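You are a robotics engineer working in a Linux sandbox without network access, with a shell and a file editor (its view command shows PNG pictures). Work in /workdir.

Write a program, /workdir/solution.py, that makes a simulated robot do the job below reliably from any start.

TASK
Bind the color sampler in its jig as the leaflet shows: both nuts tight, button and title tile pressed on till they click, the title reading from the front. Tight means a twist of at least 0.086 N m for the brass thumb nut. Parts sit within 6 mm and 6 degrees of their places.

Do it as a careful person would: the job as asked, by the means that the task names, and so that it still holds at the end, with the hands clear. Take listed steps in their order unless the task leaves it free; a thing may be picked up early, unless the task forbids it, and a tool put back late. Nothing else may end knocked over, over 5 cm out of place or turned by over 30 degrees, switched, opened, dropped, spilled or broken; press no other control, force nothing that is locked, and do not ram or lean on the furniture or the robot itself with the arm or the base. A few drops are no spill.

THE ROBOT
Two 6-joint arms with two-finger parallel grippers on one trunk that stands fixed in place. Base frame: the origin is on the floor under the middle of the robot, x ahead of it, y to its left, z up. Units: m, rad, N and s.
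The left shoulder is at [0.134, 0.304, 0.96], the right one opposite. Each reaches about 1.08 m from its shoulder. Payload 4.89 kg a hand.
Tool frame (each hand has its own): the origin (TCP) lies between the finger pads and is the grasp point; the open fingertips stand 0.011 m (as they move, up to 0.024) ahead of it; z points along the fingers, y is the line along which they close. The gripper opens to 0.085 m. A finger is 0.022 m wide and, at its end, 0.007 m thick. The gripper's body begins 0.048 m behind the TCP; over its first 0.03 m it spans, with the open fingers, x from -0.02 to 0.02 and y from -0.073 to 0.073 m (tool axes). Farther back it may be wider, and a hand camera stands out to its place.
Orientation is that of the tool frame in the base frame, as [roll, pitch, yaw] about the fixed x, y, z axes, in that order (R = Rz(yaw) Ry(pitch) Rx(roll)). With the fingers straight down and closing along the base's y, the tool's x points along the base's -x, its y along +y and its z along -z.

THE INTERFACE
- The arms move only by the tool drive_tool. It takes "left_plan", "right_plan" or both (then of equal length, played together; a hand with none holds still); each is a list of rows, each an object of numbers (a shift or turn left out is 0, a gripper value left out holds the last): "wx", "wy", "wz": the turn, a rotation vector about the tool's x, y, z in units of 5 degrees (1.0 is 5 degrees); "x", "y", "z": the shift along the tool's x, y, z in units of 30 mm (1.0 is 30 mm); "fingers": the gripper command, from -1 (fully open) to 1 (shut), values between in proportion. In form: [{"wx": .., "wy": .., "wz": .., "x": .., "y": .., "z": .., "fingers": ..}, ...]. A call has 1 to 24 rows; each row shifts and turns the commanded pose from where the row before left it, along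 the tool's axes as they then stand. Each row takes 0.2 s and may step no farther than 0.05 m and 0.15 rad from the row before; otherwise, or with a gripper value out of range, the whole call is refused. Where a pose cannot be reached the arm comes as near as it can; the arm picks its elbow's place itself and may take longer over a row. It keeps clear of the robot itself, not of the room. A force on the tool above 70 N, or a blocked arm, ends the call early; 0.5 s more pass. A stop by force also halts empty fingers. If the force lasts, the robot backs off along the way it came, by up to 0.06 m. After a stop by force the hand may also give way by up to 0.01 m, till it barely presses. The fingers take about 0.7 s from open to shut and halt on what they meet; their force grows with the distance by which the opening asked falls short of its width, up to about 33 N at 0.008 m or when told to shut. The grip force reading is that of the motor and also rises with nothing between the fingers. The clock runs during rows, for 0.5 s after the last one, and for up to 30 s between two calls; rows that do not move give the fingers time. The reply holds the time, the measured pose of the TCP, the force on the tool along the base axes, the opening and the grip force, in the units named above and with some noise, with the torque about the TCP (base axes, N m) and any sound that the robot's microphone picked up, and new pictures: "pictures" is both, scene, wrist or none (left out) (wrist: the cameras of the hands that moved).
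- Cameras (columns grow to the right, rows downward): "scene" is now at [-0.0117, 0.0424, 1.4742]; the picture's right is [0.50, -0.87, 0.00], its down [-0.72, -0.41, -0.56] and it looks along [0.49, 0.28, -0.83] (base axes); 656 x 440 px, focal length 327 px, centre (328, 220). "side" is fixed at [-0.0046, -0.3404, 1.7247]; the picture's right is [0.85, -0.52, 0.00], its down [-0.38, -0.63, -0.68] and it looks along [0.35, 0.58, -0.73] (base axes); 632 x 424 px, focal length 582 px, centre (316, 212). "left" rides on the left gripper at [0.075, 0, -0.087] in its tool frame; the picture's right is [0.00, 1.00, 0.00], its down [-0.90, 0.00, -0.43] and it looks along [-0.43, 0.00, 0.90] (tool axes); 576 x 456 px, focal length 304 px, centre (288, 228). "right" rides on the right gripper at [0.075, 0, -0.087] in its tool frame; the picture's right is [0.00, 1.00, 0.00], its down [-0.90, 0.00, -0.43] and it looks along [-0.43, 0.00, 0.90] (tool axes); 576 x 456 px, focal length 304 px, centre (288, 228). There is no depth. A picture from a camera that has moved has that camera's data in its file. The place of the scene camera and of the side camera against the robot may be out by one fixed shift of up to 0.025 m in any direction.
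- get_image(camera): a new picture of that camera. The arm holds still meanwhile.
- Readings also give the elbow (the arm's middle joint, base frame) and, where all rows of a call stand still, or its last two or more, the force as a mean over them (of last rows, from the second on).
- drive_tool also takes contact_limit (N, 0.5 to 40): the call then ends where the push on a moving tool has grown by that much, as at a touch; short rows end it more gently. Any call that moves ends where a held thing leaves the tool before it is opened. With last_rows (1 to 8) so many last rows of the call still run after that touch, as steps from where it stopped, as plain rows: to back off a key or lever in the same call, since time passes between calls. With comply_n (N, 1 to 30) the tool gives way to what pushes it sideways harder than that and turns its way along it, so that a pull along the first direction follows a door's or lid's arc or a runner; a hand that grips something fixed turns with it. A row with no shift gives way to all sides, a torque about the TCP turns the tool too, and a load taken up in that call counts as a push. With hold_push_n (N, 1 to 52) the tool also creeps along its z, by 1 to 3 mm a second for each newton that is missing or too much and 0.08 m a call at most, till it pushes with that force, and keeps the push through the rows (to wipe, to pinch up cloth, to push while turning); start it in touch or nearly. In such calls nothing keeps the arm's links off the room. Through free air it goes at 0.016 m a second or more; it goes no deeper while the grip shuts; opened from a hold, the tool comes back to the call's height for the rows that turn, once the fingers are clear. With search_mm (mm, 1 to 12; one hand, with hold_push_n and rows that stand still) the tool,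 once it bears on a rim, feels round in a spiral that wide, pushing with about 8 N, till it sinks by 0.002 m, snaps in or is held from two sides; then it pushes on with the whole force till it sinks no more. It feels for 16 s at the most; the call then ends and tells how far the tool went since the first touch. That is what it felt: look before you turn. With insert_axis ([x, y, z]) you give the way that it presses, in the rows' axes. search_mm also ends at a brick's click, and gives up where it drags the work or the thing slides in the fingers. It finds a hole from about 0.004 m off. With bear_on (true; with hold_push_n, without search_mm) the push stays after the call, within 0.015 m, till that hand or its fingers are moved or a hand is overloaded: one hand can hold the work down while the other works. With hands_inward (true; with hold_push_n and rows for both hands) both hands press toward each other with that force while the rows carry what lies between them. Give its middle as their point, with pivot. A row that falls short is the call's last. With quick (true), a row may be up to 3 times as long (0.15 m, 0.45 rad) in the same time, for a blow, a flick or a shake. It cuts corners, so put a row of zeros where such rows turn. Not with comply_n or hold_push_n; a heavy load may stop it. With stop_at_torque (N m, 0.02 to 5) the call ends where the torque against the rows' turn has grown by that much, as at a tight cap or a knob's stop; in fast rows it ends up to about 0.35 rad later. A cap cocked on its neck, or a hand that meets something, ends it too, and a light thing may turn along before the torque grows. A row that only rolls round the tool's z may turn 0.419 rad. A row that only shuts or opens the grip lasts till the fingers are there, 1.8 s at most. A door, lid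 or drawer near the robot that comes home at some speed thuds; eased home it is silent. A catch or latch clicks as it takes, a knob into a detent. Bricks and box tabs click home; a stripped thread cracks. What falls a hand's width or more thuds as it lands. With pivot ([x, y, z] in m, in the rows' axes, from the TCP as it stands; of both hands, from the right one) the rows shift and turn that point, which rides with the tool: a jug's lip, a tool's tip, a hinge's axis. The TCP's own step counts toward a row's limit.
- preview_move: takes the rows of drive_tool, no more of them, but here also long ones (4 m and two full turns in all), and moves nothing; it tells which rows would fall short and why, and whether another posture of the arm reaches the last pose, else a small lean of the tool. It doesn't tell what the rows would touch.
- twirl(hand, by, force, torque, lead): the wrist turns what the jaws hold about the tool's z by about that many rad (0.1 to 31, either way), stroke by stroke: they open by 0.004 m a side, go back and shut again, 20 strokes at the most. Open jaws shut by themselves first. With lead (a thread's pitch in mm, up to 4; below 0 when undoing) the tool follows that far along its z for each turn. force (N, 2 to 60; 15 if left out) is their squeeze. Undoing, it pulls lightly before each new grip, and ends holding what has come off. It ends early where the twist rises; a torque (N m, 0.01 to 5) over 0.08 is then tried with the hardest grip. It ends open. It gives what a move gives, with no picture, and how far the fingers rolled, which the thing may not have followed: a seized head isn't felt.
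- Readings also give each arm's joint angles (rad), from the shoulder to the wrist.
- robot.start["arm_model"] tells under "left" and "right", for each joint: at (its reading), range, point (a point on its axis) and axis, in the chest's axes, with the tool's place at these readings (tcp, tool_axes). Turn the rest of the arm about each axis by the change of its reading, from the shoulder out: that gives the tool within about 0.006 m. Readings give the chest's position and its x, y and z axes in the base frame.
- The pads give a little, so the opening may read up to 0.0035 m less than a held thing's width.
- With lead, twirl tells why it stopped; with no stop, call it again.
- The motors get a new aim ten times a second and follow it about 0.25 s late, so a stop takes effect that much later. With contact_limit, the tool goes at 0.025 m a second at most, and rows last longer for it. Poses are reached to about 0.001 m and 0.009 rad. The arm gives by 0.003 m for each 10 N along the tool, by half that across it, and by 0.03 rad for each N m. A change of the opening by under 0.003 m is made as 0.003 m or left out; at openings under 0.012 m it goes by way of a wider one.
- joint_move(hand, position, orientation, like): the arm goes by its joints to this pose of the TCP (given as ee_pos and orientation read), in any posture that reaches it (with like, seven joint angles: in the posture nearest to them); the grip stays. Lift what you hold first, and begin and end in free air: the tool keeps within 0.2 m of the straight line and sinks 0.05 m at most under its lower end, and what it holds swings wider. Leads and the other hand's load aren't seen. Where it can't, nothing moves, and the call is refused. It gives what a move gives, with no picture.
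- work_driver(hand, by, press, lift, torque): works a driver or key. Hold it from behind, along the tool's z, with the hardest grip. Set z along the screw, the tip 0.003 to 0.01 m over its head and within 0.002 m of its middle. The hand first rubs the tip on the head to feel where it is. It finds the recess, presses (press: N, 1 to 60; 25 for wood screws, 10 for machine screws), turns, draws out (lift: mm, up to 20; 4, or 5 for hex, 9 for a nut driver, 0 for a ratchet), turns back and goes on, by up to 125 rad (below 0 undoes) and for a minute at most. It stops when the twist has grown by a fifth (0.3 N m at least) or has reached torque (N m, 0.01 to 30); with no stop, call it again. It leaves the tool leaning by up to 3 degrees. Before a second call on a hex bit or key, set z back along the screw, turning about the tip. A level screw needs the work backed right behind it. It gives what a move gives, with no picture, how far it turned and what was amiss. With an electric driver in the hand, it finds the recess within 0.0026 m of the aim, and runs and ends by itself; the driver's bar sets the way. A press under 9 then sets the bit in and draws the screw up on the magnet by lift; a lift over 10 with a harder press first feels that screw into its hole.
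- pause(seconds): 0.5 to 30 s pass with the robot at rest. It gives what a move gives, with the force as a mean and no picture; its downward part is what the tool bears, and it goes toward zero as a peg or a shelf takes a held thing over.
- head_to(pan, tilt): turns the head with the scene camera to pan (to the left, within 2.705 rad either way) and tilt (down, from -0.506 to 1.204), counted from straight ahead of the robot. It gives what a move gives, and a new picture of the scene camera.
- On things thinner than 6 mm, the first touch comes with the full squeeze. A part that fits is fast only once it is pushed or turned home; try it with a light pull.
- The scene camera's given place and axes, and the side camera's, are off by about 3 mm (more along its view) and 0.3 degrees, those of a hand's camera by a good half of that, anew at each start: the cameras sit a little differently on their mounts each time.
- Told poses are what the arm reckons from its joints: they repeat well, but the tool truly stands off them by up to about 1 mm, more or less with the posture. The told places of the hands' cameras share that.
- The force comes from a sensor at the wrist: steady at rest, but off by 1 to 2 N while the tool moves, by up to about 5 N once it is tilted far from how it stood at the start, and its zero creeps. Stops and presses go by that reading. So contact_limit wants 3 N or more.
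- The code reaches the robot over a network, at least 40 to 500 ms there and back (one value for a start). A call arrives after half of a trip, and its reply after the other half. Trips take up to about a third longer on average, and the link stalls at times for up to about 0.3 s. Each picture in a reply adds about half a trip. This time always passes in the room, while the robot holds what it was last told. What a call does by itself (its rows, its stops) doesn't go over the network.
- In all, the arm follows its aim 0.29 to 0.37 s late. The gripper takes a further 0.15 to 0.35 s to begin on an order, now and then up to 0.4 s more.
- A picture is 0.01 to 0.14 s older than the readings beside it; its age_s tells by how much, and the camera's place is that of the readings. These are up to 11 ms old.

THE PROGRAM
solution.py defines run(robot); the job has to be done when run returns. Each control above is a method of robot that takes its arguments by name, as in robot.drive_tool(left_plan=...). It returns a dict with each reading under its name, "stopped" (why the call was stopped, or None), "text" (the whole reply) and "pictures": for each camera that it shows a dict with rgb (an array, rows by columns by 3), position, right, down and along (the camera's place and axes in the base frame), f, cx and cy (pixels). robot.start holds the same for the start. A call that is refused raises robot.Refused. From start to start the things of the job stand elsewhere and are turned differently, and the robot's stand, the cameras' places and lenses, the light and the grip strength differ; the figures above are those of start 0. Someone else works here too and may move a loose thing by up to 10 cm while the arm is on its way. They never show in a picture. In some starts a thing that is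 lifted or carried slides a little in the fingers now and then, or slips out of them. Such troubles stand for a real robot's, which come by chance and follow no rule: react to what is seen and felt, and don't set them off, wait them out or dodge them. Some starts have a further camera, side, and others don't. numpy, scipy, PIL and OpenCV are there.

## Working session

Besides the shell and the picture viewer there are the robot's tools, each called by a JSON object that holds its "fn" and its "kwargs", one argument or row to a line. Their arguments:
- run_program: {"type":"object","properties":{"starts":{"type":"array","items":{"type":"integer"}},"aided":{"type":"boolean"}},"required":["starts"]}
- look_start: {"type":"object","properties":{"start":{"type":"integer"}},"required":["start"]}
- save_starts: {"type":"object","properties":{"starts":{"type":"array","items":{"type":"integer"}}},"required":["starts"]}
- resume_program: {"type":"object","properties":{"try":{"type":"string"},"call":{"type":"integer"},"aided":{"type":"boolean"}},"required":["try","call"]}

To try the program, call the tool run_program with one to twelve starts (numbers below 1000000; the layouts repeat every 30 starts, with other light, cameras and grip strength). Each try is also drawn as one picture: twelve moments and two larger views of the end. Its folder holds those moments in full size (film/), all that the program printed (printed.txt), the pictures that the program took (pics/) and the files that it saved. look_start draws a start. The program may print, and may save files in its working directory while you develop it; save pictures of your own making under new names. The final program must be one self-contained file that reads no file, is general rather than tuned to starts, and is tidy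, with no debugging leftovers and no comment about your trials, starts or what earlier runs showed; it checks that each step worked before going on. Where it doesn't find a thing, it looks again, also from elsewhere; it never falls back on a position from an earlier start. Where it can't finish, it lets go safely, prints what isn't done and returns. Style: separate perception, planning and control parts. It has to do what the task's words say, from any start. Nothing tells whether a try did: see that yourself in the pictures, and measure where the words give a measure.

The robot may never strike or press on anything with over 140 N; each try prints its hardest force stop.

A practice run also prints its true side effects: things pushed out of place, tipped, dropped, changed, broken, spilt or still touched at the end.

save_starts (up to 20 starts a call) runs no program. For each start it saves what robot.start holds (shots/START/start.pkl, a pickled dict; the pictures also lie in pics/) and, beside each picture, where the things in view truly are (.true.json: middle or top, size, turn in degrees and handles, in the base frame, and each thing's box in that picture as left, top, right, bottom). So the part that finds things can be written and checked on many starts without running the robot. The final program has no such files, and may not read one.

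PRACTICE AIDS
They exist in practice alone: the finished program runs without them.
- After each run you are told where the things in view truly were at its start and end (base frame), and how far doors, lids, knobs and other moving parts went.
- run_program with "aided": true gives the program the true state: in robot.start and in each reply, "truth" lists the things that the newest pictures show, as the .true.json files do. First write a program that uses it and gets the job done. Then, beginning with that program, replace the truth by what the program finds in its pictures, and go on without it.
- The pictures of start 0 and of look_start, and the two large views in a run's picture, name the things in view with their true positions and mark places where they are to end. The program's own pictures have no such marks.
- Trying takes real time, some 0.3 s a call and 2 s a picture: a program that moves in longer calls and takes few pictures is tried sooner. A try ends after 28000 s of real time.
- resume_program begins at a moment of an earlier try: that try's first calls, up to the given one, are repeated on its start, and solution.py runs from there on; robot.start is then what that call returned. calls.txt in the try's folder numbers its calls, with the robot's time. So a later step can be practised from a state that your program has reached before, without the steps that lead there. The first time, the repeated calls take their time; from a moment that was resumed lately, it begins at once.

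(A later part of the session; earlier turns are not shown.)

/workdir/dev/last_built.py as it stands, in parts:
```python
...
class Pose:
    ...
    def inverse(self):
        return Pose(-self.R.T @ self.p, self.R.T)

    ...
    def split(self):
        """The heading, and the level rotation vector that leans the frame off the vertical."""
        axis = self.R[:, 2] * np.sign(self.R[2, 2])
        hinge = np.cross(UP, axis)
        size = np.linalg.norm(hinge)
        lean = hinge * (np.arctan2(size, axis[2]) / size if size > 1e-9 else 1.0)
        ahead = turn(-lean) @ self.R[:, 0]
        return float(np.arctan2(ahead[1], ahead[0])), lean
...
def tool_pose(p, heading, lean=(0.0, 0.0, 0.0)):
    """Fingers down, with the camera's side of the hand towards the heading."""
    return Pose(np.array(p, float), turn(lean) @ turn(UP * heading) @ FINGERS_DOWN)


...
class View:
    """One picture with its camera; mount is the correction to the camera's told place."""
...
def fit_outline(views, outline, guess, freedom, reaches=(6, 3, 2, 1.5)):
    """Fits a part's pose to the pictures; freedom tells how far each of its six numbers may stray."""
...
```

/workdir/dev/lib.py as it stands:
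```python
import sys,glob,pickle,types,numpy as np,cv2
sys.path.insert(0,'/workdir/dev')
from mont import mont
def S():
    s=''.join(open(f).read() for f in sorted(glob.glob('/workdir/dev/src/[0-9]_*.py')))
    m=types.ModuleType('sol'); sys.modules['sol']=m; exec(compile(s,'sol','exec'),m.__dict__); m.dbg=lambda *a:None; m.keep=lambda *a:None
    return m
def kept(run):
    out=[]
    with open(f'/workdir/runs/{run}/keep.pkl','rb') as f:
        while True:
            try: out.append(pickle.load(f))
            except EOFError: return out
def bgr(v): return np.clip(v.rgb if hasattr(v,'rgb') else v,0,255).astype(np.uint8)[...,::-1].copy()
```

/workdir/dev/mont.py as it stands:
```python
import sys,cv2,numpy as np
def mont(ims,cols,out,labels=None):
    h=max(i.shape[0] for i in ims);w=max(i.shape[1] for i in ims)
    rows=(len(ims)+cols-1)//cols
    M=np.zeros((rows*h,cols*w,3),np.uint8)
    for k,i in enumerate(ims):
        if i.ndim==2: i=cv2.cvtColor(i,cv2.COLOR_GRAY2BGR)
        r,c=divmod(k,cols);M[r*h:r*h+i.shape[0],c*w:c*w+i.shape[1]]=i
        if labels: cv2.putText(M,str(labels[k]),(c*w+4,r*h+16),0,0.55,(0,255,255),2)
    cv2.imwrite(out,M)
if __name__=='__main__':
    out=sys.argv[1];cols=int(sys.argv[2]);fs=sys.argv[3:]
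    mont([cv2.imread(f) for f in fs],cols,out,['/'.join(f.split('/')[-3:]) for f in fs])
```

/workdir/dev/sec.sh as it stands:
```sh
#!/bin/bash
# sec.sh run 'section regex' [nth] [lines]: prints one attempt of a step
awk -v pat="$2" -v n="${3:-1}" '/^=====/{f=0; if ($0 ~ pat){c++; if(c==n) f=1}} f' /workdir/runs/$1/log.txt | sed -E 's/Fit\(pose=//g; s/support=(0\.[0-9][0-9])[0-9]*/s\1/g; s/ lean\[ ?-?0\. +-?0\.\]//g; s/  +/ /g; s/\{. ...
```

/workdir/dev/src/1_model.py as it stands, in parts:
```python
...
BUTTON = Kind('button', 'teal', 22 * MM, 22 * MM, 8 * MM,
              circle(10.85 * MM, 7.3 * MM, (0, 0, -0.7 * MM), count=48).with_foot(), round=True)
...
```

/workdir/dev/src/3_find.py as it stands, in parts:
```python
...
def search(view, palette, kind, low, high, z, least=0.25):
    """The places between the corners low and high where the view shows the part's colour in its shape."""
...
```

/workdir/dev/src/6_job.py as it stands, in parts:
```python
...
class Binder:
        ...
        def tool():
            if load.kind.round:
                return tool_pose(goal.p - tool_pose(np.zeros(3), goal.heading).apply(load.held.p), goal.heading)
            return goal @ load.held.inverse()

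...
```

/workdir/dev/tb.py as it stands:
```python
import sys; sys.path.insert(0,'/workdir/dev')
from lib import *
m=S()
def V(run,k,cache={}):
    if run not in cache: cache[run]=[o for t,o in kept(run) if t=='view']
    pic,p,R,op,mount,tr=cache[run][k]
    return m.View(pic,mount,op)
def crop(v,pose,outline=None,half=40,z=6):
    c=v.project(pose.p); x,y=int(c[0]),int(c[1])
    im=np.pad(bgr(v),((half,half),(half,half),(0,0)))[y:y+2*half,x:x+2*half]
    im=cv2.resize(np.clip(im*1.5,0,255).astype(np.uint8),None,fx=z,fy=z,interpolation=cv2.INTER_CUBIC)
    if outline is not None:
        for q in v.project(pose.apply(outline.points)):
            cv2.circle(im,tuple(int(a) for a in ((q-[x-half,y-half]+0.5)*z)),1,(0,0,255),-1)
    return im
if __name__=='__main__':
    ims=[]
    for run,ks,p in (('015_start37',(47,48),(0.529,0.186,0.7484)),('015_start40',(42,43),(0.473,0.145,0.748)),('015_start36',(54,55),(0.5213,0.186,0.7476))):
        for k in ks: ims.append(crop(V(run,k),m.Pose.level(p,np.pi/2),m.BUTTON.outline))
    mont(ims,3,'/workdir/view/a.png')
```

View /workdir/view/a.png

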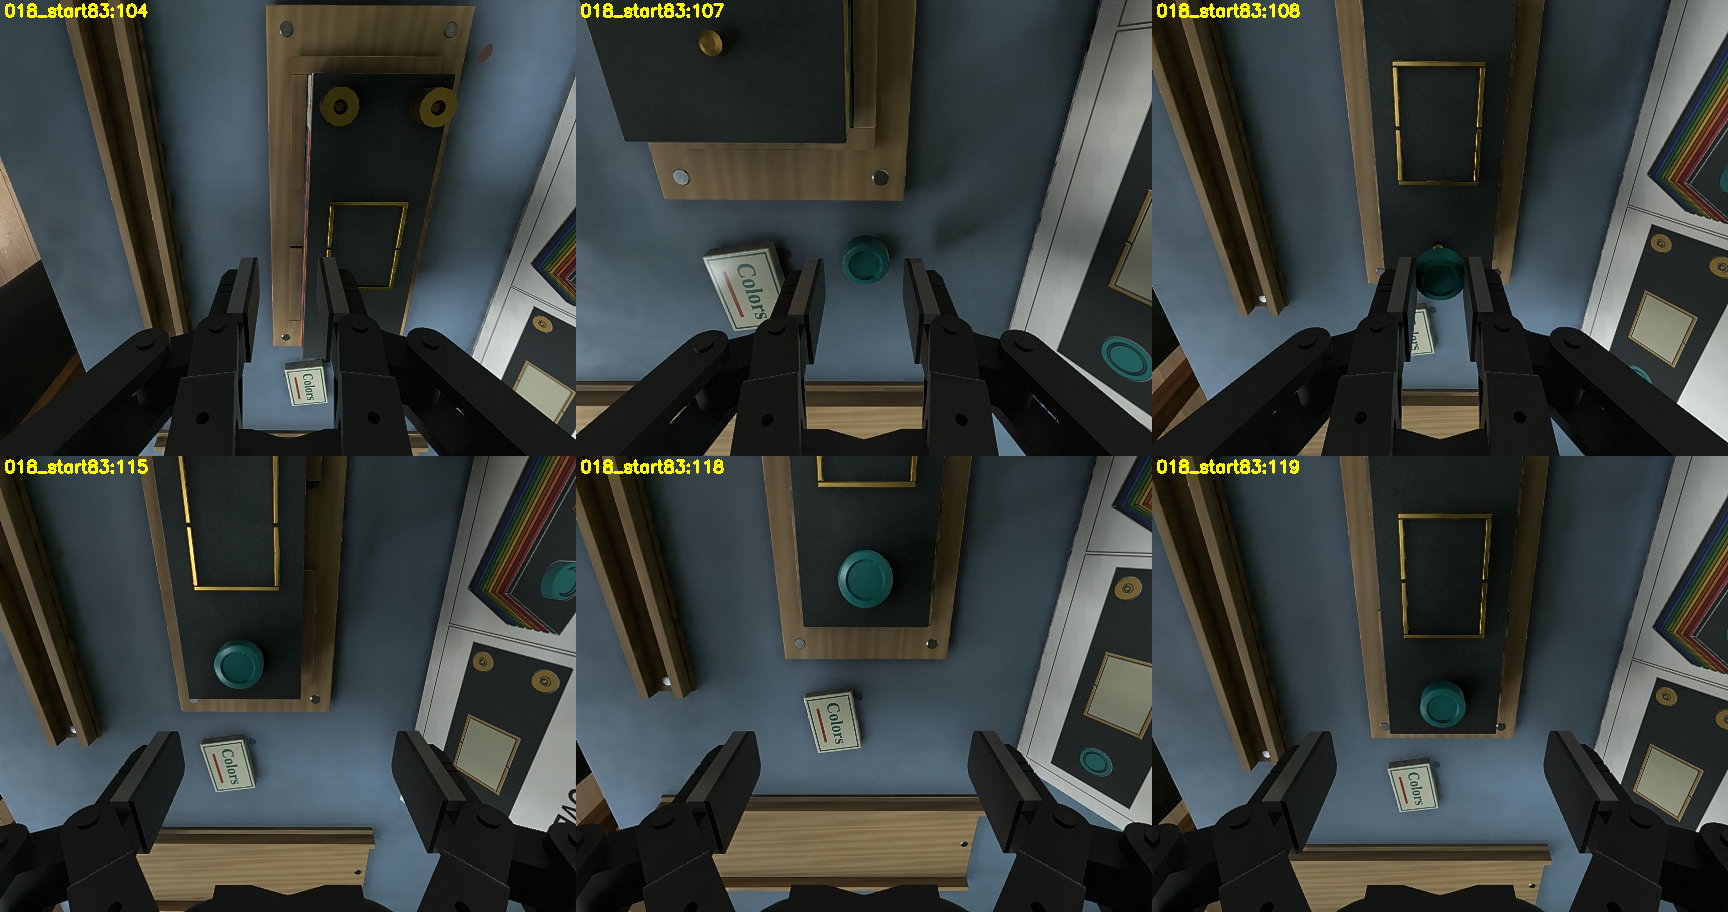

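```bash
cd /workdir && dev/sec.sh 018_start60 "press on the button" 1 | grep -vE "^ drive n[0-9]+ <[^{]*$|miss" | tail -62 | cut -c1-150 | head -48; for s in 61 65 66 67 70 74 76 77 78 79; do echo "# $s"; dev/sec.sh 018_start$s "press on the button" 1 | grep -E "HELD|WATCH|PRESSGAP|snap|SEEN button" | sed -E 's/HELD <[^>]*>/HELD/; s/count=[0-9]*//; s/F \[/F[/' | cut -c1-130; done
```

```text
 drive n22 <[490.91 306.49 810.33] h90.26> {'hold_push_n': 12}
 t1195.1 <[490.81 306.59 810.63] h90.30 lean[-0.11 -0.03]> F [-3.2, -2.7, 12.3] [-0.01, -0.03, 0.02] w 0.0217 25.0 
 drive n8 <[490.81 306.59 810.63] h90.26> {'hold_push_n': 6}
 t1197.6 <[490.81 306.59 810.73] h90.30 lean[-0.11 -0.03]> F [-1.6, -3.5, 6.2] [0.03, -0.08, 0.0] w 0.0217 24.4 
 drive n8 <[490.81 306.59 810.73] h90.26> {'hold_push_n': 12}
 t1200.1 <[490.81 306.59 810.63] h90.30 lean[-0.11 -0.03]> F [-2.9, -3.3, 11.7] [0.03, -0.06, 0.01] w 0.0217 25.0 
 drive n8 <[490.81 306.59 810.63] h90.26> {'hold_push_n': 18}
 t1202.6 <[490.91 306.59 810.53] h90.41 lean[-0.11 -0.02]> F [-4.2, -3.4, 17.3] [0.08, 0.01, 0.03] w 0.0217 24.9 
 drive n8 <[490.91 306.59 810.53] h90.26> {'hold_push_n': 24}
 t1205.2 <[490.91 306.49 810.43] h90.41 lean[ 0. -0.02]> F [-5.7, -3.3, 22.9] [0.06, 0.02, 0.03] w 0.0217 24.7 
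 drive n8 <[490.91 306.49 810.43] h90.26> {'hold_push_n': 30}
 t1207.7 <[490.91 306.49 810.33] h90.41 lean[ 0. -0.02]> F [-7.2, -3.1, 30.7] [0.06, 0.11, 0.04] w 0.0217 24.3 
 drive n8 <[490.91 306.49 810.33] h90.26> {'hold_push_n': 36}
 t1210.1 <[490.91 306.49 810.33] h90.41 lean[ 0. -0.09]> F [-6.2, -1.5, 35.6] [0.07, 0.17, 0.02] w 0.0217 24.9 
 t1212.0 <[490.31 306.49 810.83] h90.30 lean[ 0. -0.09]> F [-1.4, -1.4, 1.6] [0.05, -0.16, -0.02] w 0.0217 24.9 
 t1213.9 <[490.91 306.89 823.13] h90.30 lean[ 0.11 -0.02]> F [-0.8, -1.6, -1.4] [0.22, -0.1, 0.0] w 0.0217 24.8 
 view 115
WATCH <[-1.74 0.01 16.66] h0.02 lean[-0.29 15.13]>, s0.69, count=49)
 t1216.2 <[490.41 309.39 819.03] h90.30 lean[ 0.11 -0.02]> F [-1.5, -1.4, -0.5] [0.19, -0.19, -0.01] w 0.0217 24.8 
 t1218.5 <[490.11 306.79 819.03] h90.30 lean[ 0.11 -0.02]> F [-0.9, -1.2, -1.1] [0.15, -0.09, 0.01] w 0.0217 24.7 
 t1220.8 <[490.21 306.69 818.83] h90.30 lean[ 0.11 -0.02]> F [-0.7, -1.4, -0.6] [0.19, -0.07, -0.01] w 0.0217 25.0 
 t1223.0 <[489.51 307.69 818.83] h90.30 lean[ 0.11 -0.02]> F [-0.8, -1.9, -0.9] [0.23, -0.09, -0.01] w 0.0217 24.9 
 t1225.3 <[490.31 306.99 818.83] h90.30 lean[ 0.11 -0.02]> F [-0.8, -1.4, 0.0] [0.2, -0.1, -0.01] w 0.0217 24.9 
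 view 116
WATCH <[-1.7 -0.02 16.61] h0.02 lean[-0.29 15.11]>, s0.79, count=49)
 drive n7 <[490.31 306.99 808.83] h90.26> {c4}
 t1228.1 <[490.71 306.39 810.83] h90.30 lean[ 0. -0.02]> F [-1.9, -2.0, 0.2] [0.17, -0.25, 0.01] w 0.0217 24.8 row 7 (left hand): touch
PRESSGAP 1.107079856528137
 drive n8 <[490.71 306.39 810.83] h90.26> {'hold_push_n': 6}
 t1230.7 <[490.61 306.59 810.63] h90.30 lean[-0.11 -0.02]> F [-1.8, -4.2, 7.5] [0.15, -0.17, 0.02] w 0.0217 24.8 
 drive n8 <[490.61 306.59 810.63] h90.26> {'hold_push_n': 12}
 t1233.2 <[490.81 306.59 810.53] h90.41 lean[-0.11 -0.03]> F [-2.5, -4.0, 10.2] [0.12, -0.15, 0.05] w 0.0217 24.9 
 drive n8 <[490.81 306.59 810.53] h90.26> {'hold_push_n': 18}
 t1235.7 <[490.81 306.59 810.43] h90.41 lean[-0.11 -0.03]> F [-4.1, -3.8, 18.1] [0.12, -0.07, 0.05] w 0.0217 24.7 
 drive n8 <[490.81 306.59 810.43] h90.26> {'hold_push_n': 24}
 t1238.1 <[490.81 306.59 810.33] h90.41 lean[ 0. -0.03]> F [-5.6, -3.8, 23.7] [0.13, -0.06, 0.05] w 0.0217 25.2 
 drive n8 <[490.81 306.59 810.33] h90.26> {'hold_push_n': 30}
 t1240.7 <[490.91 306.49 810.33] h90.41 lean[ 0. -0.03]> F [-6.9, -3.8, 29.2] [0.16, -0.01, 0.09] w 0.0217 24.5 
 drive n8 <[490.91 306.49 810.33] h90.26> {'hold_push_n': 36}
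 t1243.2 <[490.91 306.49 810.23] h90.41 lean[ 0. -0.03]> F [-7.7, -3.5, 34.8] [0.13, 0.08, 0.08] w 0.0217 24.8 
 drive n22 <[490.91 306.49 810.23] h90.26> {'hold_push_n': 12}
 t1248.5 <[490.91 306.59 810.53] h90.41 lean[-0.11 -0.03]> F [-3.0, -4.3, 13.0] [0.17, -0.13, 0.06] w 0.0217 24.9 
 drive n8 <[490.91 306.59 810.53] h90.26> {'hold_push_n': 6}
 t1251.0 <[490.81 306.59 810.63] h90.41 lean[-0.11 -0.03]> F [-1.3, -4.0, 4.9] [0.13, -0.18, 0.03] w 0.0217 24.6 
 drive n8 <[490.81 306.59 810.63] h90.26> {'hold_push_n': 12}
 t1253.5 <[490.91 306.59 810.53] h90.41 lean[-0.11 -0.03]> F [-2.9, -4.2, 12.8] [0.15, -0.13, 0.04] w 0.0217 24.9 
 drive n8 <[490.91 306.59 810.53] h90.26> {'hold_push_n': 18}
 t1256.0 <[490.91 306.59 810.43] h90.41 lean[-0.11 -0.03]> F [-4.3, -4.1, 18.5] [0.14, -0.12, 0.05] w 0.0217 24.4 
# 61
HELD <[ 0.33 0. 19.95] h0.00 lean[ 0.02 -0. ]>
WATCH <[ 2.11 -0.18 18.5 ] h-0.00 lean[ 0.03 -4.25]>, s0.74, )
WATCH <[ 2.16 -0.24 18.44] h-0.00 lean[ 0.03 -4.3 ]>, s0.76, )
PRESSGAP 6.6666226587156485
 t1070.1 <[489.89 256.97 814.69] h90.01 lean[0.23 0.21]> F[-4.9, 2.7, 12.6] [0.09, -0.08, -0.04] w 0.022 42.6 heard: snap
SEEN button <[489.98 257.78 796.82] h89.84>, s0.77, ) True off [ 0.5606 -0.033 3.307 ]
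# 65
HELD <[ 0.56 0. 20.02] h-0.00 lean[0.09 0.11]>
WATCH <[ 1.79 0.18 18.03] h-0.00 lean[ 0.12 -4.43]>, s0.82, )
WATCH <[ 1.86 0.19 17.96] h-0.00 lean[ 0.12 -4.48]>, s0.84, )
PRESSGAP 6.520096243530116
 t1192.9 <[489.54 256.01 814.33] h90.18 lean[-0.11 -0.09]> F[-0.8, 0.9, 5.2] [0.09, 0.01, 0.0] w 0.0221 32.5 heard: snap
SEEN button <[489.57 256.55 796.37] h90.01>, support=0.8, ) True off [-0.0786 0.2892 2.8012]
# 66
HELD <[-0.48 0. 19.82] h-0.00 lean[0.02 0.23]>
WATCH <[ 1.54 0.15 18. ] h-0.00 lean[ 0.03 -5.12]>, s0.74, )
WATCH <[ 1.59 0.09 17.95] h-0.00 lean[ 0.03 -5.17]>, support=0.8, )
PRESSGAP 4.254494588886382
 t1150.4 <[489.97 257.98 815.5 ] h90.81 lean[-0. 0.09]> F[-2.5, 3.3, 11.3] [0.0, 0.09, 0.0] w 0.022 39.0 heard: snap
SEEN button <[489.72 258.46 799.2 ] h90.55>, s0.78, ) True off [0.2708 0.0218 3.0752]
# 67
HELD <[ 0.39 0. 20.09] h-0.00 lean[-0.09 -0.11]>
WATCH <[ 1.5 -0.02 19.04] h0.00 lean[-0.06 -5.97]>, s0.78, )
WATCH <[ 1.6 -0.05 18.96] h0.00 lean[-0.06 -6.03]>, s0.74, )
PRESSGAP 5.485809194205493
 t1193.4 <[489.72 255.37 814.79] h90.58 lean[0.17 0.09]> F[-2.4, 2.6, 5.6] [0.12, 0.16, 0.02] w 0.0216 31.7 heard: snap
SEEN button <[489.71 256. 796.66] h90.09>, s0.80, ) True off [-0.4204 0.3279 2.7657]
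# 70
HELD <[-0.11 0. 19.98] h-0.00 lean[0.09 0.11]>
WATCH <[ 1.18 -0.06 18.91] h-0.01 lean[ 0.02 -8.36]>, s0.84, )
WATCH <[ 1.25 -0.01 18.87] h-0.01 lean[ 0.02 -8.36]>, s0.80, )
PRESSGAP 5.866022278883443
 t1191.6 <[490. 258.45 814.69] h90.30 lean[-0.11 0.02]> F[-2.0, 0.8, 5.8] [0.03, 0.01, 0.0] w 0.0215 39.0 heard: snap
SEEN button <[489.02 258.03 796.19] h90.32>, s0.70, ) True off [-1.4332 0.082 2.7583]
# 74
HELD <[ 0.22 0. 20.35] h-0.00 lean[-0.03 0.11]>
WATCH <[ 1.37 -0.24 19.19] h0.01 lean[ 0.1 -8.54]>, s0.82, )
WATCH <[ 1.48 -0.07 19.16] h0.01 lean[ 0.1 -8.56]>, s0.72, )
PRESSGAP 5.816596921064621
 t1899.2 <[489.21 255.96 814.71] h88.98 lean[-0.12 -0.09]> F[0.9, 3.1, 12.1] [-0.07, 0.13, 0.02] w 0.0221 31.0 heard: snap
SEEN button <[489.92 256.44 796.59] h88.80>, s0.61, ) True off [1.3837 0.0796 3.1717]
# 76
HELD <[ 0.53 0. 20.64] h180.00 lean[ 0.21 -0. ]>
WATCH <[ 1.8 -0.05 18.24] h-179.99 lean[0.14 0.51]>, s0.76, )
WATCH <[ 1.97 0.06 18.15] h-179.99 lean[0.14 0.4 ]>, s0.62, )
PRESSGAP 7.620952562202521
 t1127.6 <[490.62 254.76 815.9 ] h90.30 lean[ 0.29 -0.09]> F[-2.8, 3.4, 2.8] [0.33, -0.02, 0.02] w 0.022 37.2 heard: snap
SEEN button <[491.05 255.1 797.16] h89.80>, s0.67, ) True off [ 0.5325 -0.0593 2.5192]
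# 77
HELD <[-0.78 0. 20. ] h0.00 lean[ 0.09 -0.11]>
WATCH <[ 1.24 -0.01 17.33] h-0.02 lean[ 0.3 -1.4]>, support=0.8, )
WATCH <[ 1.36 -0.07 17.24] h-0.02 lean[ 0.3 -1.52]>, support=0.7, )
PRESSGAP 8.761177205827364
 t1541.3 <[491.54 207.02 815.02] h90.53 lean[ 0.17 -0.09]> F[-2.4, 3.1, 11.3] [0.21, 0.14, 0.07] w 0.0215 43.5 heard: snap
SEEN button <[491. 207.17 796.43] h90.24>, s0.68, ) True off [-0.7015 0.3103 2.4056]
# 78
HELD <[ 0.41 0. 20.48] h180.00 lean[0.09 0.11]>
WATCH <[ 2.26 0.15 18.48] h180.00 lean[-0.08 -4.88]>, support=0.8, )
WATCH <[ 2.3 0.16 18.42] h180.00 lean[-0.09 -4.91]>, s0.78, )
PRESSGAP 4.408082836916405
 t1106.1 <[491.51 256.02 814.81] h90.41 lean[-0.11 -0.21]> F[-0.2, 1.8, 11.1] [0.06, -0.1, 0.0] w 0.0218 39.2 heard: snap
SEEN button <[491.36 257.16 795.77] h90.54>, s0.74, ) True off [-0.5674 -0.121 2.3709]
# 79
HELD <[ 0.24 0. 20.97] h0.00 lean[-0.21 -0. ]>
WATCH <[ 2.1 -0.16 19.02] h0.01 lean[-0.11 -4.61]>, s0.82, )
WATCH <[ 2.15 -0.19 18.97] h0.01 lean[-0.12 -4.65]>, s0.78, )
PRESSGAP 8.092043416108918
 t1154.1 <[490.74 357.01 815.22] h89.67 lean[0.23 0.2 ]> F[-1.7, 3.3, 11.0] [0.02, 0.22, 0.03] w 0.0216 40.9 heard: snap
SEEN button <[490.6 358.25 797.11] h89.92>, s0.82, ) True off [0.1914 0.6751 4.1189]
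```

```bash
cd /workdir && dev/sec.sh 018_start60 "press on the button" 1 | grep -vE "^ drive n[0-9]+ <[^{]*$|miss" | sed -n '14,44p' | cut -c1-150; echo ...;  dev/sec.sh 018_start60 "press on the button" 1 | tail -12 | cut -c1-150; echo; dev/sec.sh 018_start60 "press on the button" 2 | grep -E "INSPECT|HELD|WATCH|PRESSGAP|snap|SEEN|view" | tail -16| cut -c1-150;  python3 - <<'EOF'
import sys; sys.path.insert(0,'/workdir/dev')
from lib import *
k=[o for t,o in kept('018_start60') if t=='view']
for i in range(110,130):
    print(i,k[i][1].round(4),[(t['centre'],t['tilt']) for t in k[i][5] if 'button' in t['name'] or 'front' in t['name']])
EOF
```

```text
 t1102.3 <[559.11 271.69 836.83] h89.78 lean[ 0.11 -0.09]> F [-1.5, -1.6, -0.8] [0.23, -0.22, 0.01] w 0.0336 0.1 
 t1106.2 <[563.71 269.39 779.63] h150.00 lean[ 0.02 -0.14]> F [-1.0, -1.2, -0.6] [0.14, -0.1, 0.02] w 0.0336 0.0 
 view 110
HOVER <[563.11 269.58 747.71] h90.00>, support=0.6, count=50) [-0.1412 -0.4428 0. ]
 drive n8 <[563.71 269.39 767.87] h150.06> {c4}
 t1109.1 <[563.61 269.29 768.13] h150.00 lean[ 0.02 -0.14]> F [-1.0, -1.7, -0.8] [0.25, -0.12, 0.01] w 0.0336 0.0 
 t1111.2 <[563.61 269.29 768.13] h150.00 lean[ 0.02 -0.14]> F [-1.1, -1.6, -0.9] [0.22, -0.14, 0.01] w 0.0255 0.1 
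 t1113.5 <[563.61 269.29 768.13] h150.00 lean[ 0.02 -0.14]> F [-1.2, -1.6, -0.8] [0.23, -0.16, 0.01] w 0.022 25.0 
HELD <[ 0.62 -0.03 20.43] h60.00 lean[0.09 0.11]> <[ 0.62 0. 20.43] h-0.00 lean[0.09 0.11]>
 t1116.2 <[563.51 269.19 836.23] h150.00 lean[ 0.02 -0.14]> F [-1.6, -0.8, -1.7] [0.08, -0.21, -0.02] w 0.022 25.5 
 t1119.7 <[490.21 307.39 836.63] h90.30 lean[0.11 0.03]> F [-0.2, -2.6, -1.0] [0.38, 0.0, 0.0] w 0.022 24.3 
 view 111
WATCH <[ 3.03 -0.24 17.41] h0.01 lean[-0.03 -0.57]>, s0.84, count=50)
 t1122.3 <[490.51 304.39 820.03] h90.30 lean[0.11 0.03]> F [-1.0, -1.9, -0.5] [0.28, -0.14, -0.01] w 0.022 25.0 
 view 112
WATCH <[ 3.05 -0.25 17.35] h0.01 lean[-0.03 -0.66]>, s0.84, count=50)
 drive n7 <[490.51 304.39 810.03] h90.26> {c4}
 t1124.0 <[490.71 304.39 819.93] h90.30 lean[0.11 0.03]> F [-1.0, -1.9, 0.3] [0.26, -0.17, -0.01] w 0.022 24.6 row 3 (left hand): touch
PRESSGAP 9.192190121618982
 drive n8 <[490.71 304.39 819.93] h90.26> {'hold_push_n': 6}
 t1126.5 <[491.31 304.59 819.73] h90.30 lean[ 0.12 -0.09]> F [-2.0, -2.1, 7.0] [0.3, -0.14, 0.01] w 0.022 25.0 
 drive n8 <[491.31 304.59 819.73] h90.26> {'hold_push_n': 12}
 t1129.0 <[491.61 304.59 819.53] h90.30 lean[ 0.12 -0.09]> F [-1.9, -3.0, 12.3] [0.24, -0.12, 0.0] w 0.022 25.0 
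 drive n8 <[491.61 304.59 819.53] h90.26> {'hold_push_n': 18}
 t1131.5 <[491.51 303.99 818.83] h90.30 lean[ 0.12 -0.32]> F [-1.5, -3.1, 19.2] [0.25, -0.05, 0.01] w 0.022 24.7 
 drive n8 <[491.51 303.99 818.83] h90.26> {'hold_push_n': 24}
 t1134.0 <[491.41 303.69 813.73] h90.41 lean[ 0. -0.21]> F [-3.1, -2.6, 20.2] [0.09, 0.06, 0.04] w 0.022 24.8 
 drive n8 <[491.41 303.69 813.73] h90.26> {'hold_push_n': 30}
 t1136.5 <[491.11 304.29 810.43] h90.41 lean[ 0. -0.02]> F [-6.8, -0.9, 29.5] [0.17, 0.23, 0.07] w 0.0217 24.8 
 drive n8 <[491.11 304.29 810.43] h90.26> {'hold_push_n': 36}
 t1139.0 <[491.11 304.29 810.33] h90.41 lean[ 0. -0.02]> F [-8.2, -1.0, 34.8] [0.2, 0.26, 0.09] w 0.0217 24.8 
...
 drive n6 <[491.01 306.49 836.65] h90.26> 
 t1265.6 <[489.91 306.79 823.13] h90.30 lean[ 0.06 -0.02]> F [-1.2, -0.4, -1.3] [0.05, -0.14, -0.03] w 0.0217 24.7 
 drive n5 <[491.01 306.49 836.65] h90.26> 
 t1267.5 <[491.21 306.39 836.73] h90.30 lean[ 0.06 -0.02]> F [-0.9, -1.3, -0.9] [0.18, -0.09, 0.01] w 0.0217 24.8 
 drive n15 <[563.61 269.29 783.13] h150.00 lean[ 0.02 -0.14]> 
 t1271.4 <[564.21 268.99 783.53] h149.83 lean[-0.11 -0.26]> F [-1.7, -1.4, -0.3] [0.18, -0.24, 0.04] w 0.0217 24.2 
 drive n10 <[564.21 268.99 768.53] h150.00 lean[ 0.02 -0.14]> {c4}
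 t1274.3 <[564.11 268.69 768.33] h149.83 lean[-0.11 -0.26]> F [-1.6, -1.1, 0.2] [0.13, -0.2, 0.04] w 0.0217 24.8 
 drive n5 <[564.11 268.69 768.33] h150.00 lean[ 0.02 -0.14]> 
 t1276.8 <[564.11 268.69 768.33] h149.83 lean[-0.11 -0.26]> F [-1.1, -1.6, 0.1] [0.2, -0.12, 0.02] w 0.0343 0.1 
 drive n9 <[564.11 268.69 840. ] h150.00 lean[ 0.02 -0.14]> 
 t1279.5 <[563.41 269.29 840.33] h149.83 lean[-0.11 -0.26]> F [-0.7, -0.9, -1.0] [0.12, -0.06, -0.02] w 0.0343 0.0 

 view 121
 view 122
 view 123
 view 124
INSPECT button 0.98 <[562.51 270.69 747.65] h90.00>, s0.83, count=123) True
 view 125
HELD <[ 0.11 0.83 19.91] h74.78 lean[0.21 0.17]> <[ 0.11 0. 19.91] h0.00 lean[0.21 0.17]>
 view 126
WATCH <[ 2.04 -0.21 17.85] h-0.01 lean[ 0.12 -4.45]>, s0.82, count=50)
 view 127
WATCH <[ 2.07 -0.19 17.81] h-0.01 lean[ 0.12 -4.49]>, s0.78, count=50)
PRESSGAP 8.132604033769253
 t1355.5 <[491.31 307.29 814.13] h90.47 lean[ 0.12 -0.43]> F [-5.0, 4.1, 16.6] [0.14, -0.3, 0.01] w 0.0217 24.5 heard: snap
 view 128
 view 129
SEEN button <[491.52 308.11 796.46] h90.45>, s0.83, count=112) True off [ 0.6759 -0.0886 2.9455]
110 [0.5637 0.2694 0.7796] [([0.49, 0.365, 0.787], 0), ([0.563, 0.269, 0.745], 0)]
111 [0.4902 0.3074 0.8366] [([0.49, 0.365, 0.787], 0), ([0.49, 0.307, 0.813], 0)]
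112 [0.4905 0.3044 0.82  ] [([0.49, 0.365, 0.787], 0), ([0.491, 0.304, 0.797], 0)]
113 [0.4907 0.3041 0.8248] [([0.49, 0.365, 0.787], 0), ([0.491, 0.304, 0.809], 21)]
114 [0.4903 0.3074 0.8185] [([0.49, 0.365, 0.787], 0), ([0.49, 0.307, 0.802], 21)]
115 [0.4909 0.3069 0.8231] [([0.49, 0.365, 0.787], 0), ([0.491, 0.307, 0.807], 20)]
116 [0.4903 0.307  0.8188] [([0.49, 0.365, 0.787], 0), ([0.491, 0.307, 0.803], 20)]
117 [0.4907 0.3653 0.8363] [([0.49, 0.365, 0.787], 0), ([0.563, 0.269, 0.745], 0)]
118 [0.4497 0.3649 0.836 ] [([0.49, 0.365, 0.787], 0), ([0.563, 0.269, 0.745], 0)]
119 [0.3798 0.687  0.9996] [([0.49, 0.365, 0.787], 0), ([0.563, 0.269, 0.745], 0)]
120 [0.3793 0.4959 1.0001] [([0.49, 0.365, 0.787], 0), ([0.563, 0.269, 0.745], 0)]
121 [0.3789 0.2361 1.0005] [([0.49, 0.365, 0.787], 0), ([0.563, 0.269, 0.745], 0)]
122 [0.3786 0.0463 1.0008] [([0.49, 0.365, 0.787], 0), ([0.563, 0.269, 0.745], 0)]
123 [0.5615 0.2119 0.8363] [([0.49, 0.365, 0.787], 0), ([0.563, 0.269, 0.745], 0)]
124 [0.5604 0.2726 0.8364] [([0.49, 0.365, 0.787], 0), ([0.563, 0.269, 0.745], 0)]
125 [0.5624 0.2697 0.7804] [([0.49, 0.365, 0.787], 0), ([0.563, 0.269, 0.745], 0)]
126 [0.4914 0.3078 0.8364] [([0.49, 0.365, 0.787], 0), ([0.492, 0.307, 0.814], 1)]
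127 [0.4914 0.3063 0.8204] [([0.49, 0.365, 0.787], 0), ([0.491, 0.305, 0.798], 1)]
128 [0.4909 0.2483 0.8364] [([0.491, 0.365, 0.787], 0), ([0.492, 0.307, 0.792], 0)]
129 [0.4912 0.3084 0.8368] [([0.491, 0.365, 0.787], 0), ([0.492, 0.307, 0.792], 0)]
```

```bash
cd /workdir && cat > dev/thb.py <<'EOF'
import sys,re; sys.path.insert(0,'/workdir/dev')
from tb import *
MM=1e-3
def held_cases(run,pat):
    L=open(f'/workdir/runs/{run}/log.txt').read().splitlines(); v=-1; out=[]; sec=''; H=None
    for l in L:
        if l.startswith('  view'): v=int(l.split()[1])
        if l.startswith('====='): sec=l; H=None
        if l.startswith('HELD'):
            q=re.findall(r'<\[([^\]]*)\] h([-\d.]+) lean\[([^\]]*)\]',l)[1]
            H=m.tool_pose(np.array(q[0].split(),float)*MM,np.radians(float(q[1])),np.radians([*map(float,q[2].split()),0]))
        if l.startswith('WATCH') and H is not None and re.search(pat,sec): out.append((v,H)); H=None
    return out
def VH(run,k,cache={}):
    if run not in cache: cache.clear(); cache[run]=[o for t,o in kept(run) if t=='view']
    pic,p,R,op,mount,tr=cache[run][k]
    return m.View(pic,mount,op+6*MM)
if __name__=='__main__':
    ims=[];D=[]
    for s in (60,61,65,66,70,74):
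        run=f'018_start{s}'
        v,H=held_cases(run,'button')[0]; w=VH(run,v); g=w.tool@H
        f=m.fit_outline([w],m.BUTTON.outline,g,[3*MM,3*MM,.3*MM,.005,.01,0],(4,3,2,1.5))
        print(s,H,w.tool.inverse()@f.pose,f.support)
        ims.append(crop(w,g,m.BUTTON.outline,half=45,z=5))
    mont(ims,3,'/workdir/view/a.png')
EOF
python3 dev/thb.py
```

```text
60 <[ 0.62  0.   20.43] h0.00 lean[0.09 0.11]> <[ 1.17 -0.   20.36] h-0.00 lean[0.09 0.04]> 0.4
61 <[ 0.33  0.   19.95] h0.00 lean[ 0.02 -0.  ]> <[ 0.5  -0.2  19.88] h-0.00 lean[ 0.02 -0.12]> 0.54
65 <[ 0.56  0.   20.02] h0.00 lean[0.09 0.11]> <[ 0.36  0.08 19.95] h-0.00 lean[0.09 0.03]> 0.52
66 <[-0.48  0.   19.82] h0.00 lean[0.02 0.23]> <[-0.82  0.15 19.85] h0.00 lean[0.02 0.22]> 0.6
70 <[-0.11  0.   19.98] h0.00 lean[0.09 0.11]> <[-0.47  0.02 19.9 ] h-0.00 lean[0.09 0.01]> 0.56
74 <[ 0.22  0.   20.35] h-0.00 lean[-0.03  0.11]> <[-0.69 -0.21 20.32] h0.00 lean[-0.03  0.04]> 0.6
```

View /workdir/view/a.png

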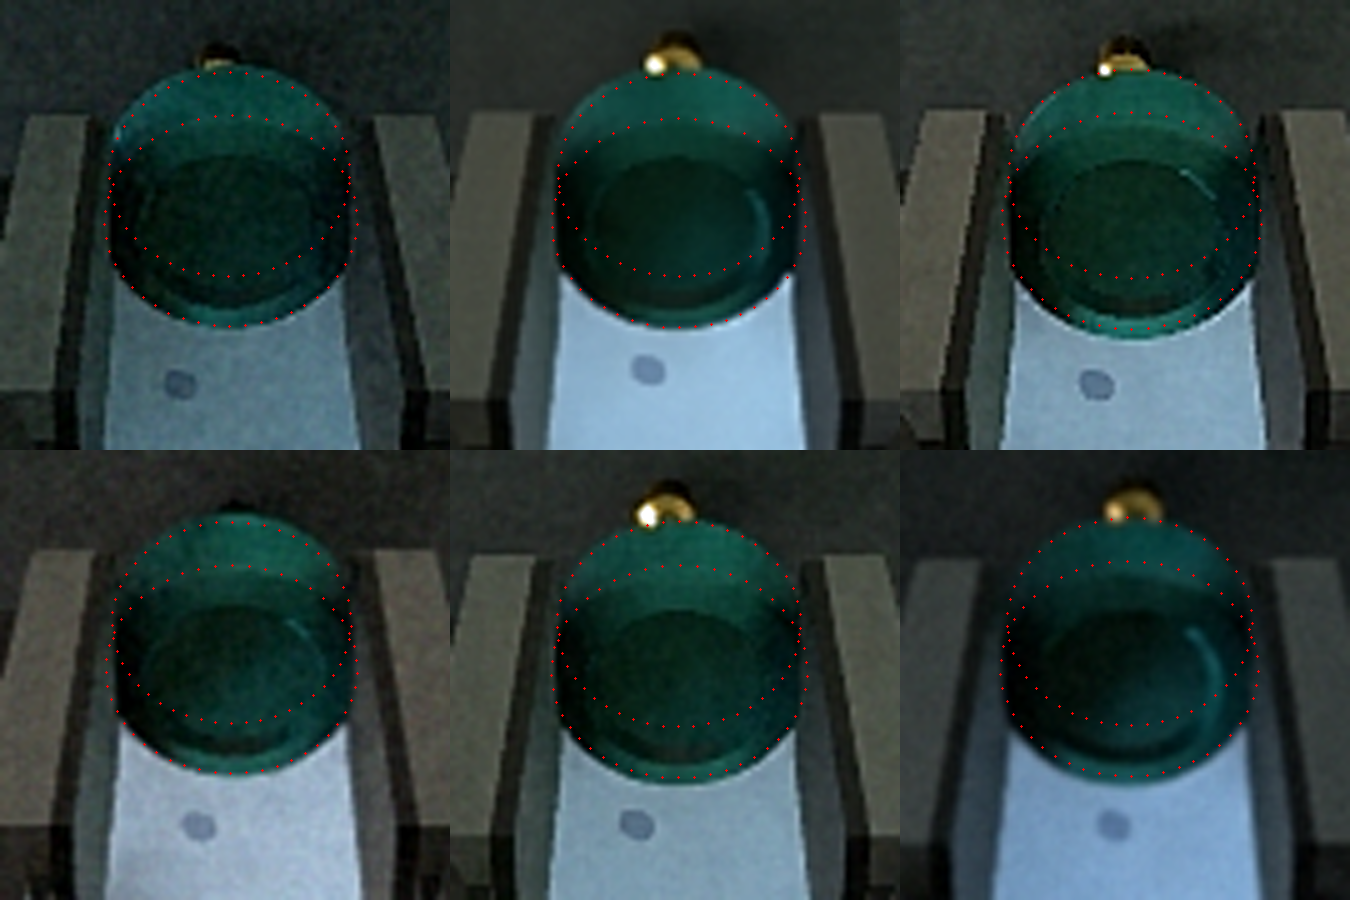

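```bash
cd /workdir && cat > dev/stats.py <<'EOF'
import sys,re,glob,numpy as np,collections
R=collections.defaultdict(list); G=collections.defaultdict(list)
def P(s):
    q=re.findall(r'<\[([^\]]*)\] h([-\d.]+) lean\[([^\]]*)\]',s); return [np.array([*map(float,a.split()),float(h),*map(float,l.split())]) for a,h,l in q]
for f in sorted(glob.glob(f'/workdir/runs/{sys.argv[1]}_*/log.txt')):
    run=f.split('/')[-2][-7:]; H=None; v=0; gaps=[]
    for l in open(f):
        if l.startswith('  view'): v=int(l.split()[1])
        if l.startswith('====='): sec=re.sub(r' \d+$','',l[6:].strip()); k=sec.split()[-1]; H=None
        if l.startswith('HELD'): H=P(l)[1]
        if l.startswith('WATCH') and H is not None:
            W=P(l)[0]; d=W-H; d[3]=(d[3]+180)%360-180; s=float(re.search(r'support=([\d.]+)',l).group(1)); R[k].append([*d,s]); H=W
            if k!='button' and (np.abs(d[:3]).max()>1.8 or np.abs(d[3:]).max()>2.5 or s<.55): print(run,sec,'view',v,d.round(1),round(s,2))
        if l.startswith(('GAP','NUTGAP','PRESSGAP')): G[k].append(float(l.split()[1]))
np.set_printoptions(suppress=True,linewidth=200,precision=2)
for k,v in R.items(): v=np.array(v); print(k,len(v),'med',np.median(v,0),'sd',v.std(0),'minsup',v[:,6].min().round(2))
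for k,v in G.items(): print(k,np.sort(v).round(1))
EOF
python3 dev/stats.py 018
```

```text
start67 stack the orange leaf view 55 [-0.1  0.   2.8  0.   0.   2.2] 0.82
start70 stack the yellow leaf view 40 [ 0.5 -0.3  3.9 -0.2  0.   2.3] 0.84
start76 stack the front cover view 92 [-0.   0.   4.7  0.3  0.   0.3] 0.82
leaf 146 med [ 0.01  0.    0.09  0.   -0.01  0.05  0.9 ] sd [0.16 0.13 0.51 0.12 0.02 0.38 0.04] minsup 0.79
spacer 201 med [-0.07  0.    0.07  0.03  0.    0.    0.91] sd [0.16 0.17 0.05 0.38 0.02 0.08 0.05] minsup 0.77
cover 26 med [-0.04  0.    0.1   0.   -0.02  0.1   0.78] sd [0.15 0.12 0.9  0.13 0.03 0.32 0.04] minsup 0.71
nut 49 med [ 0.06 -0.01 -0.04  0.    0.   -0.02  0.81] sd [0.31 0.12 0.15 0.   0.05 0.08 0.07] minsup 0.63
button 29 med [ 0.12 -0.02 -0.09  0.    0.   -0.09  0.78] sd [1.32 0.12 0.99 0.01 0.08 4.24 0.05] minsup 0.62
tile 22 med [ 0.03  0.   -0.03  0.02 -0.01  0.04  0.86] sd [0.32 0.14 0.1  0.27 0.02 0.33 0.03] minsup 0.78
leaf [-1.7 -0.3 -0.2 -0.1 -0.   0.   0.1  0.2  0.4  0.4  0.4  0.5  0.5  0.6  0.6  0.7  0.7  0.7  0.7  0.7  0.7  0.7  0.7  0.7  0.7  0.8  0.8  0.8  0.8  0.9  0.9  0.9  1.   1.1  1.2  1.2  1.2  1.3  1.3
  1.4  1.4  1.5  1.5  1.6  1.8  1.8  2.1  2.2  2.2  2.6  2.7  2.7  2.9  2.9  3.   3.2  3.4  3.6  3.7  5.6  6.1  6.2 18.2 18.2 19.2 22.9 29.4 29.7 29.9 30.5 35.  41.5]
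spacer [ 1.   1.   1.5  1.5  1.5  1.7  1.7  1.7  1.8  1.8  1.9  1.9  2.   2.   2.   2.1  2.1  2.1  2.1  2.2  2.3  2.3  2.3  2.4  2.4  2.5  2.5  2.5  2.5  2.6  2.6  2.6  2.6  2.6  2.7  2.7  2.7  2.8  2.8
  2.9  2.9  3.   3.   3.   3.   3.   3.1  3.1  3.1  3.2  3.2  3.2  3.3  3.4  3.5  3.6  3.8  3.9  4.1  4.4  5.1  8.1  8.6  8.8  9.1  9.6  9.8 10.1 10.4 10.4 11.9 11.9 12.6 12.8 13.  13.9 14.  14.6
 14.7 14.8 14.8 14.9 14.9 15.3 15.6 16.  16.1 18.3 19.4 20.5 20.7 21.2 21.3 21.3 21.3 21.4 21.5 21.6 21.6 21.7 21.7 22.1 22.3 22.3 22.7 23.7 26.5 26.5 26.6 26.7 27.1 27.1 27.4 27.4 27.5 27.5 27.5
 27.5 27.5 27.6 27.7 28.3 32.6 32.7 32.8 32.9 32.9 32.9 38.5 39.4 39.7]
cover [0.4 0.4 0.6 0.6 0.7 0.8 1.  1.1 1.3 1.3 1.6 3.5 3.6]
nut [-4.9 -4.8 -4.8 -4.8 -4.7 -4.7 -4.7 -4.7 -4.7 -4.7 -4.7 -4.7 -4.6 -4.6 -4.6 -4.6 -4.5 -4.5 -4.5 -4.5 -4.4 -4.3 -4.1 -3.6 -1.8 -1.5 -1.3]
button [1.1 3.7 4.3 4.4 5.5 5.8 5.9 6.5 6.7 7.6 8.1 8.1 8.8 9.2]
tile [1.1 1.9 2.  2.1 2.2 2.3 2.5 2.5 2.7 3.1 3.5]
```

```bash
cd /workdir && grep -nE "=====|SETBACK|JIG" runs/018_start74/log.txt | cut -c1-420 | head -30; n=$(grep -E "===== stack the spacer" runs/018_start74/log.txt | grep -n " 1$" | head -1 | cut -d: -f1); dev/sec.sh 018_start74 "stack the spacer" $((n-1)) | grep -vE "^ drive n[0-9]+ <[^{]*$|miss|view" | sed -n '8,50p' | cut -c1-150
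```

```text
2:===== find the jig 0
30:JIG <[490. 313. 748.] h90.00 lean[0. 0.]> 0.89351886510849 mount [ 1.7766  0.8747  1.0829  3.0344 -4.7347 13.8441] Fit(pose=<[489.17 315.25 751.63] h89.20 lean[0. 0.]>, support=0.9818346957311535, count=1101) posts Fit(pose=<[489.32 315.08 751.59] h89.21 lean[0. 0.]>, support=0.6216216216216216, count=74)
31:===== stack the blue leaf 0
109:===== stack the spacer 0
245:SETBACK stack the spacer the spacer did not go over the posts t 212.5
256:===== stack the spacer 1
338:===== stack the green leaf 0
391:===== stack the spacer 0
528:SETBACK stack the spacer the spacer did not go over the posts t 460.1
539:===== stack the spacer 1
678:===== stack the yellow leaf 0
739:===== stack the spacer 0
813:===== stack the orange leaf 0
870:===== stack the spacer 0
984:===== stack the red leaf 0
1071:===== stack the spacer 0
1131:SETBACK stack the spacer the spacer is not down on the stack t 969.4
1134:===== stack the spacer 1
1366:===== stack the front cover 0
1420:SETBACK stack the front cover the front cover is not down on the stack t 1215.1
1423:===== stack the front cover 1
1505:===== screw on the first nut 0
1587:===== screw on the second nut 0
1614:SETBACK screw on the second nut the nut slipped out of the fingers t 1523.5
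1619:===== screw on the second nut 1
1735:SETBACK screw on the second nut the nut is not down on the cover t 1778.3
1738:===== screw on the second nut 2
1764:===== make sure of the first nut 0
1776:===== press on the button 0
1866:===== press on the title tile 0
HOVER <[354.61 257.45 756.97] h91.25>, s0.85, count=75) [-0.9031 0.402 -0. ]
 drive n9 <[355.41 257.46 771.01] h91.63> {c4}
 t117.0 <[355.41 257.16 770.41] h91.50 lean[-0.11 -0.21]> F [-0.2, 0.0, 0.5] [0.0, -0.03, 0.01] w 0.0701 0.0 
 t119.1 <[355.41 257.16 770.41] h91.50 lean[-0.11 -0.21]> F [0.0, 0.2, 0.4] [-0.03, -0.01, 0.01] w 0.0619 0.0 
 t121.3 <[355.41 257.16 770.51] h91.50 lean[-0.11 -0.21]> F [0.0, 0.3, 0.3] [-0.04, -0.01, 0.01] w 0.0581 31.0 
HELD <[ 0.33 -0.85 13.54] h0.26 lean[0.21 0.11]> <[ 0.33 0. 13.54] h0.00 lean[0.21 0.11]>
 t123.8 <[355.21 257.16 836.51] h91.50 lean[-0.11 -0.21]> F [-0.6, 0.4, 0.4] [-0.07, -0.08, -0.04] w 0.0581 30.4 
 t127.0 <[490.71 382.66 836.81] h89.32 lean[-0. -0.38]> F [-0.6, -0.1, 0.3] [0.01, -0.09, -0.01] w 0.0581 30.9 
WATCH <[-0.01 -0.5 13.68] h0.91 lean[0.21 0.33]>, s0.85, count=63)
 t129.1 <[490.81 382.56 815.41] h89.78 lean[-0.12 -0.32]> F [0.1, 0.6, 0.3] [-0.07, 0.02, 0.01] w 0.0581 30.7 
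 t131.3 <[490.81 383.86 815.11] h89.78 lean[-0.12 -0.32]> F [-0.2, 1.0, -0.1] [-0.17, -0.01, -0.01] w 0.0581 30.4 
 t133.4 <[490.71 382.96 815.51] h89.78 lean[-0.12 -0.32]> F [-0.4, 0.2, 0.0] [-0.04, -0.04, -0.01] w 0.0581 30.8 
WATCH <[-0.14 -0.45 13.8 ] h1.03 lean[0.21 0.38]>, s0.85, count=63)
 drive n24 <[490.71 382.96 779.69] h90.12 lean[-0.33 -0.21]> {c3}
 t135.2 <[490.81 382.86 811.11] h89.78 lean[-0.12 -0.21]> F [-0.6, 0.3, 0.8] [-0.07, 0.01, -0.01] w 0.0581 30.2 row 5 (left hand): touch
GAP 39.680059164739376
 drive n22 <[490.81 382.86 811.11] h90.12 lean[-0.33 -0.21]> {'hold_push_n': 3}
 t140.4 <[491.11 383.06 802.81] h89.78 lean[-0.12 -0.21]> F [-1.6, 0.3, 0.8] [-0.02, 0.0, -0.01] w 0.0581 30.6 
WATCH <[-0.19 -0.44 13.87] h0.86 lean[0.22 0.35]>, s0.84, count=63)
 drive n21 <[491.11 383.06 772.3 ] h90.12 lean[-0.33 -0.21]> {c3}
 t142.1 <[490.31 383.06 799.81] h89.78 lean[-0.12 -0.21]> F [0.1, -0.3, 1.1] [0.0, 0.03, 0.0] w 0.0581 30.4 row 4 (left hand): touch
GAP 28.308375532462236
 drive n22 <[490.31 383.06 799.81] h90.12 lean[-0.33 -0.21]> {'hold_push_n': 3}
 t147.2 <[490.31 383.86 792.81] h89.78 lean[-0.12 -0.21]> F [-1.8, 0.2, 1.2] [-0.12, 0.0, -0.01] w 0.0581 30.6 
WATCH <[-0.31 -0.4 13.99] h0.86 lean[0.24 0.38]>, s0.80, count=63)
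 drive n14 <[490.31 383.86 772.42] h90.12 lean[-0.33 -0.21]> {c3}
 t148.7 <[490.31 383.46 791.01] h89.78 lean[-0.12 -0.32]> F [-0.4, 0.2, 0.1] [-0.05, 0.01, 0.0] w 0.0581 30.7 row 3 (left hand): touch
GAP 19.389293470014056
 drive n22 <[490.31 383.46 791.01] h90.12 lean[-0.33 -0.21]> {'hold_push_n': 3}
 t153.8 <[490.61 383.46 786.71] h89.78 lean[-0.11 -0.09]> F [-2.9, 0.6, 1.1] [-0.08, 0.03, 0.0] w 0.0581 30.4 
WATCH <[-0.36 -0.42 14.07] h0.86 lean[0.24 0.34]>, s0.84, count=63)
 drive n10 <[490.61 383.46 772.49] h90.12 lean[-0.33 -0.21]> {c3}
 t155.3 <[490.01 383.16 783.61] h89.78 lean[-0.12 -0.21]> F [-0.1, 0.6, 0.2] [-0.12, 0.01, -0.01] w 0.0581 30.5 row 4 (left hand): touch
GAP 11.916739259744901
 t157.7 <[490.61 383.66 821.21] h89.78 lean[-0.12 -0.32]> F [-0.7, 0.8, 0.0] [-0.13, -0.1, -0.02] w 0.0581 30.8 
WATCH <[-0.47 -0.34 14.21] h0.94 lean[0.24 0.33]>, s0.93, count=64)
 t159.4 <[490.71 383.66 815.81] h89.78 lean[-0.12 -0.32]> F [0.0, 0.5, 0.6] [-0.07, 0.0, -0.02] w 0.0581 30.8 
WATCH <[-0.54 -0.35 14.3 ] h1.05 lean[0.24 0.28]>, s0.93, count=64)
 drive n24 <[490.71 383.66 780.15] h90.15 lean[-0.33 -0.24]> {c3}
 t161.3 <[490.61 383.46 811.31] h89.78 lean[-0.12 -0.21]> F [-0.3, -0.2, 0.6] [0.01, 0.03, -0.02] w 0.0581 31.3 row 5 (left hand): touch
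GAP 39.38733495021862
 drive n22 <[490.61 383.46 811.31] h90.15 lean[-0.33 -0.24]> {'hold_push_n': 3}
 t166.4 <[490.81 384.16 805.81] h89.78 lean[-0.12 -0.32]> F [-0.2, 0.5, 1.0] [-0.12, 0.01, 0.0] w 0.0581 30.7 
```

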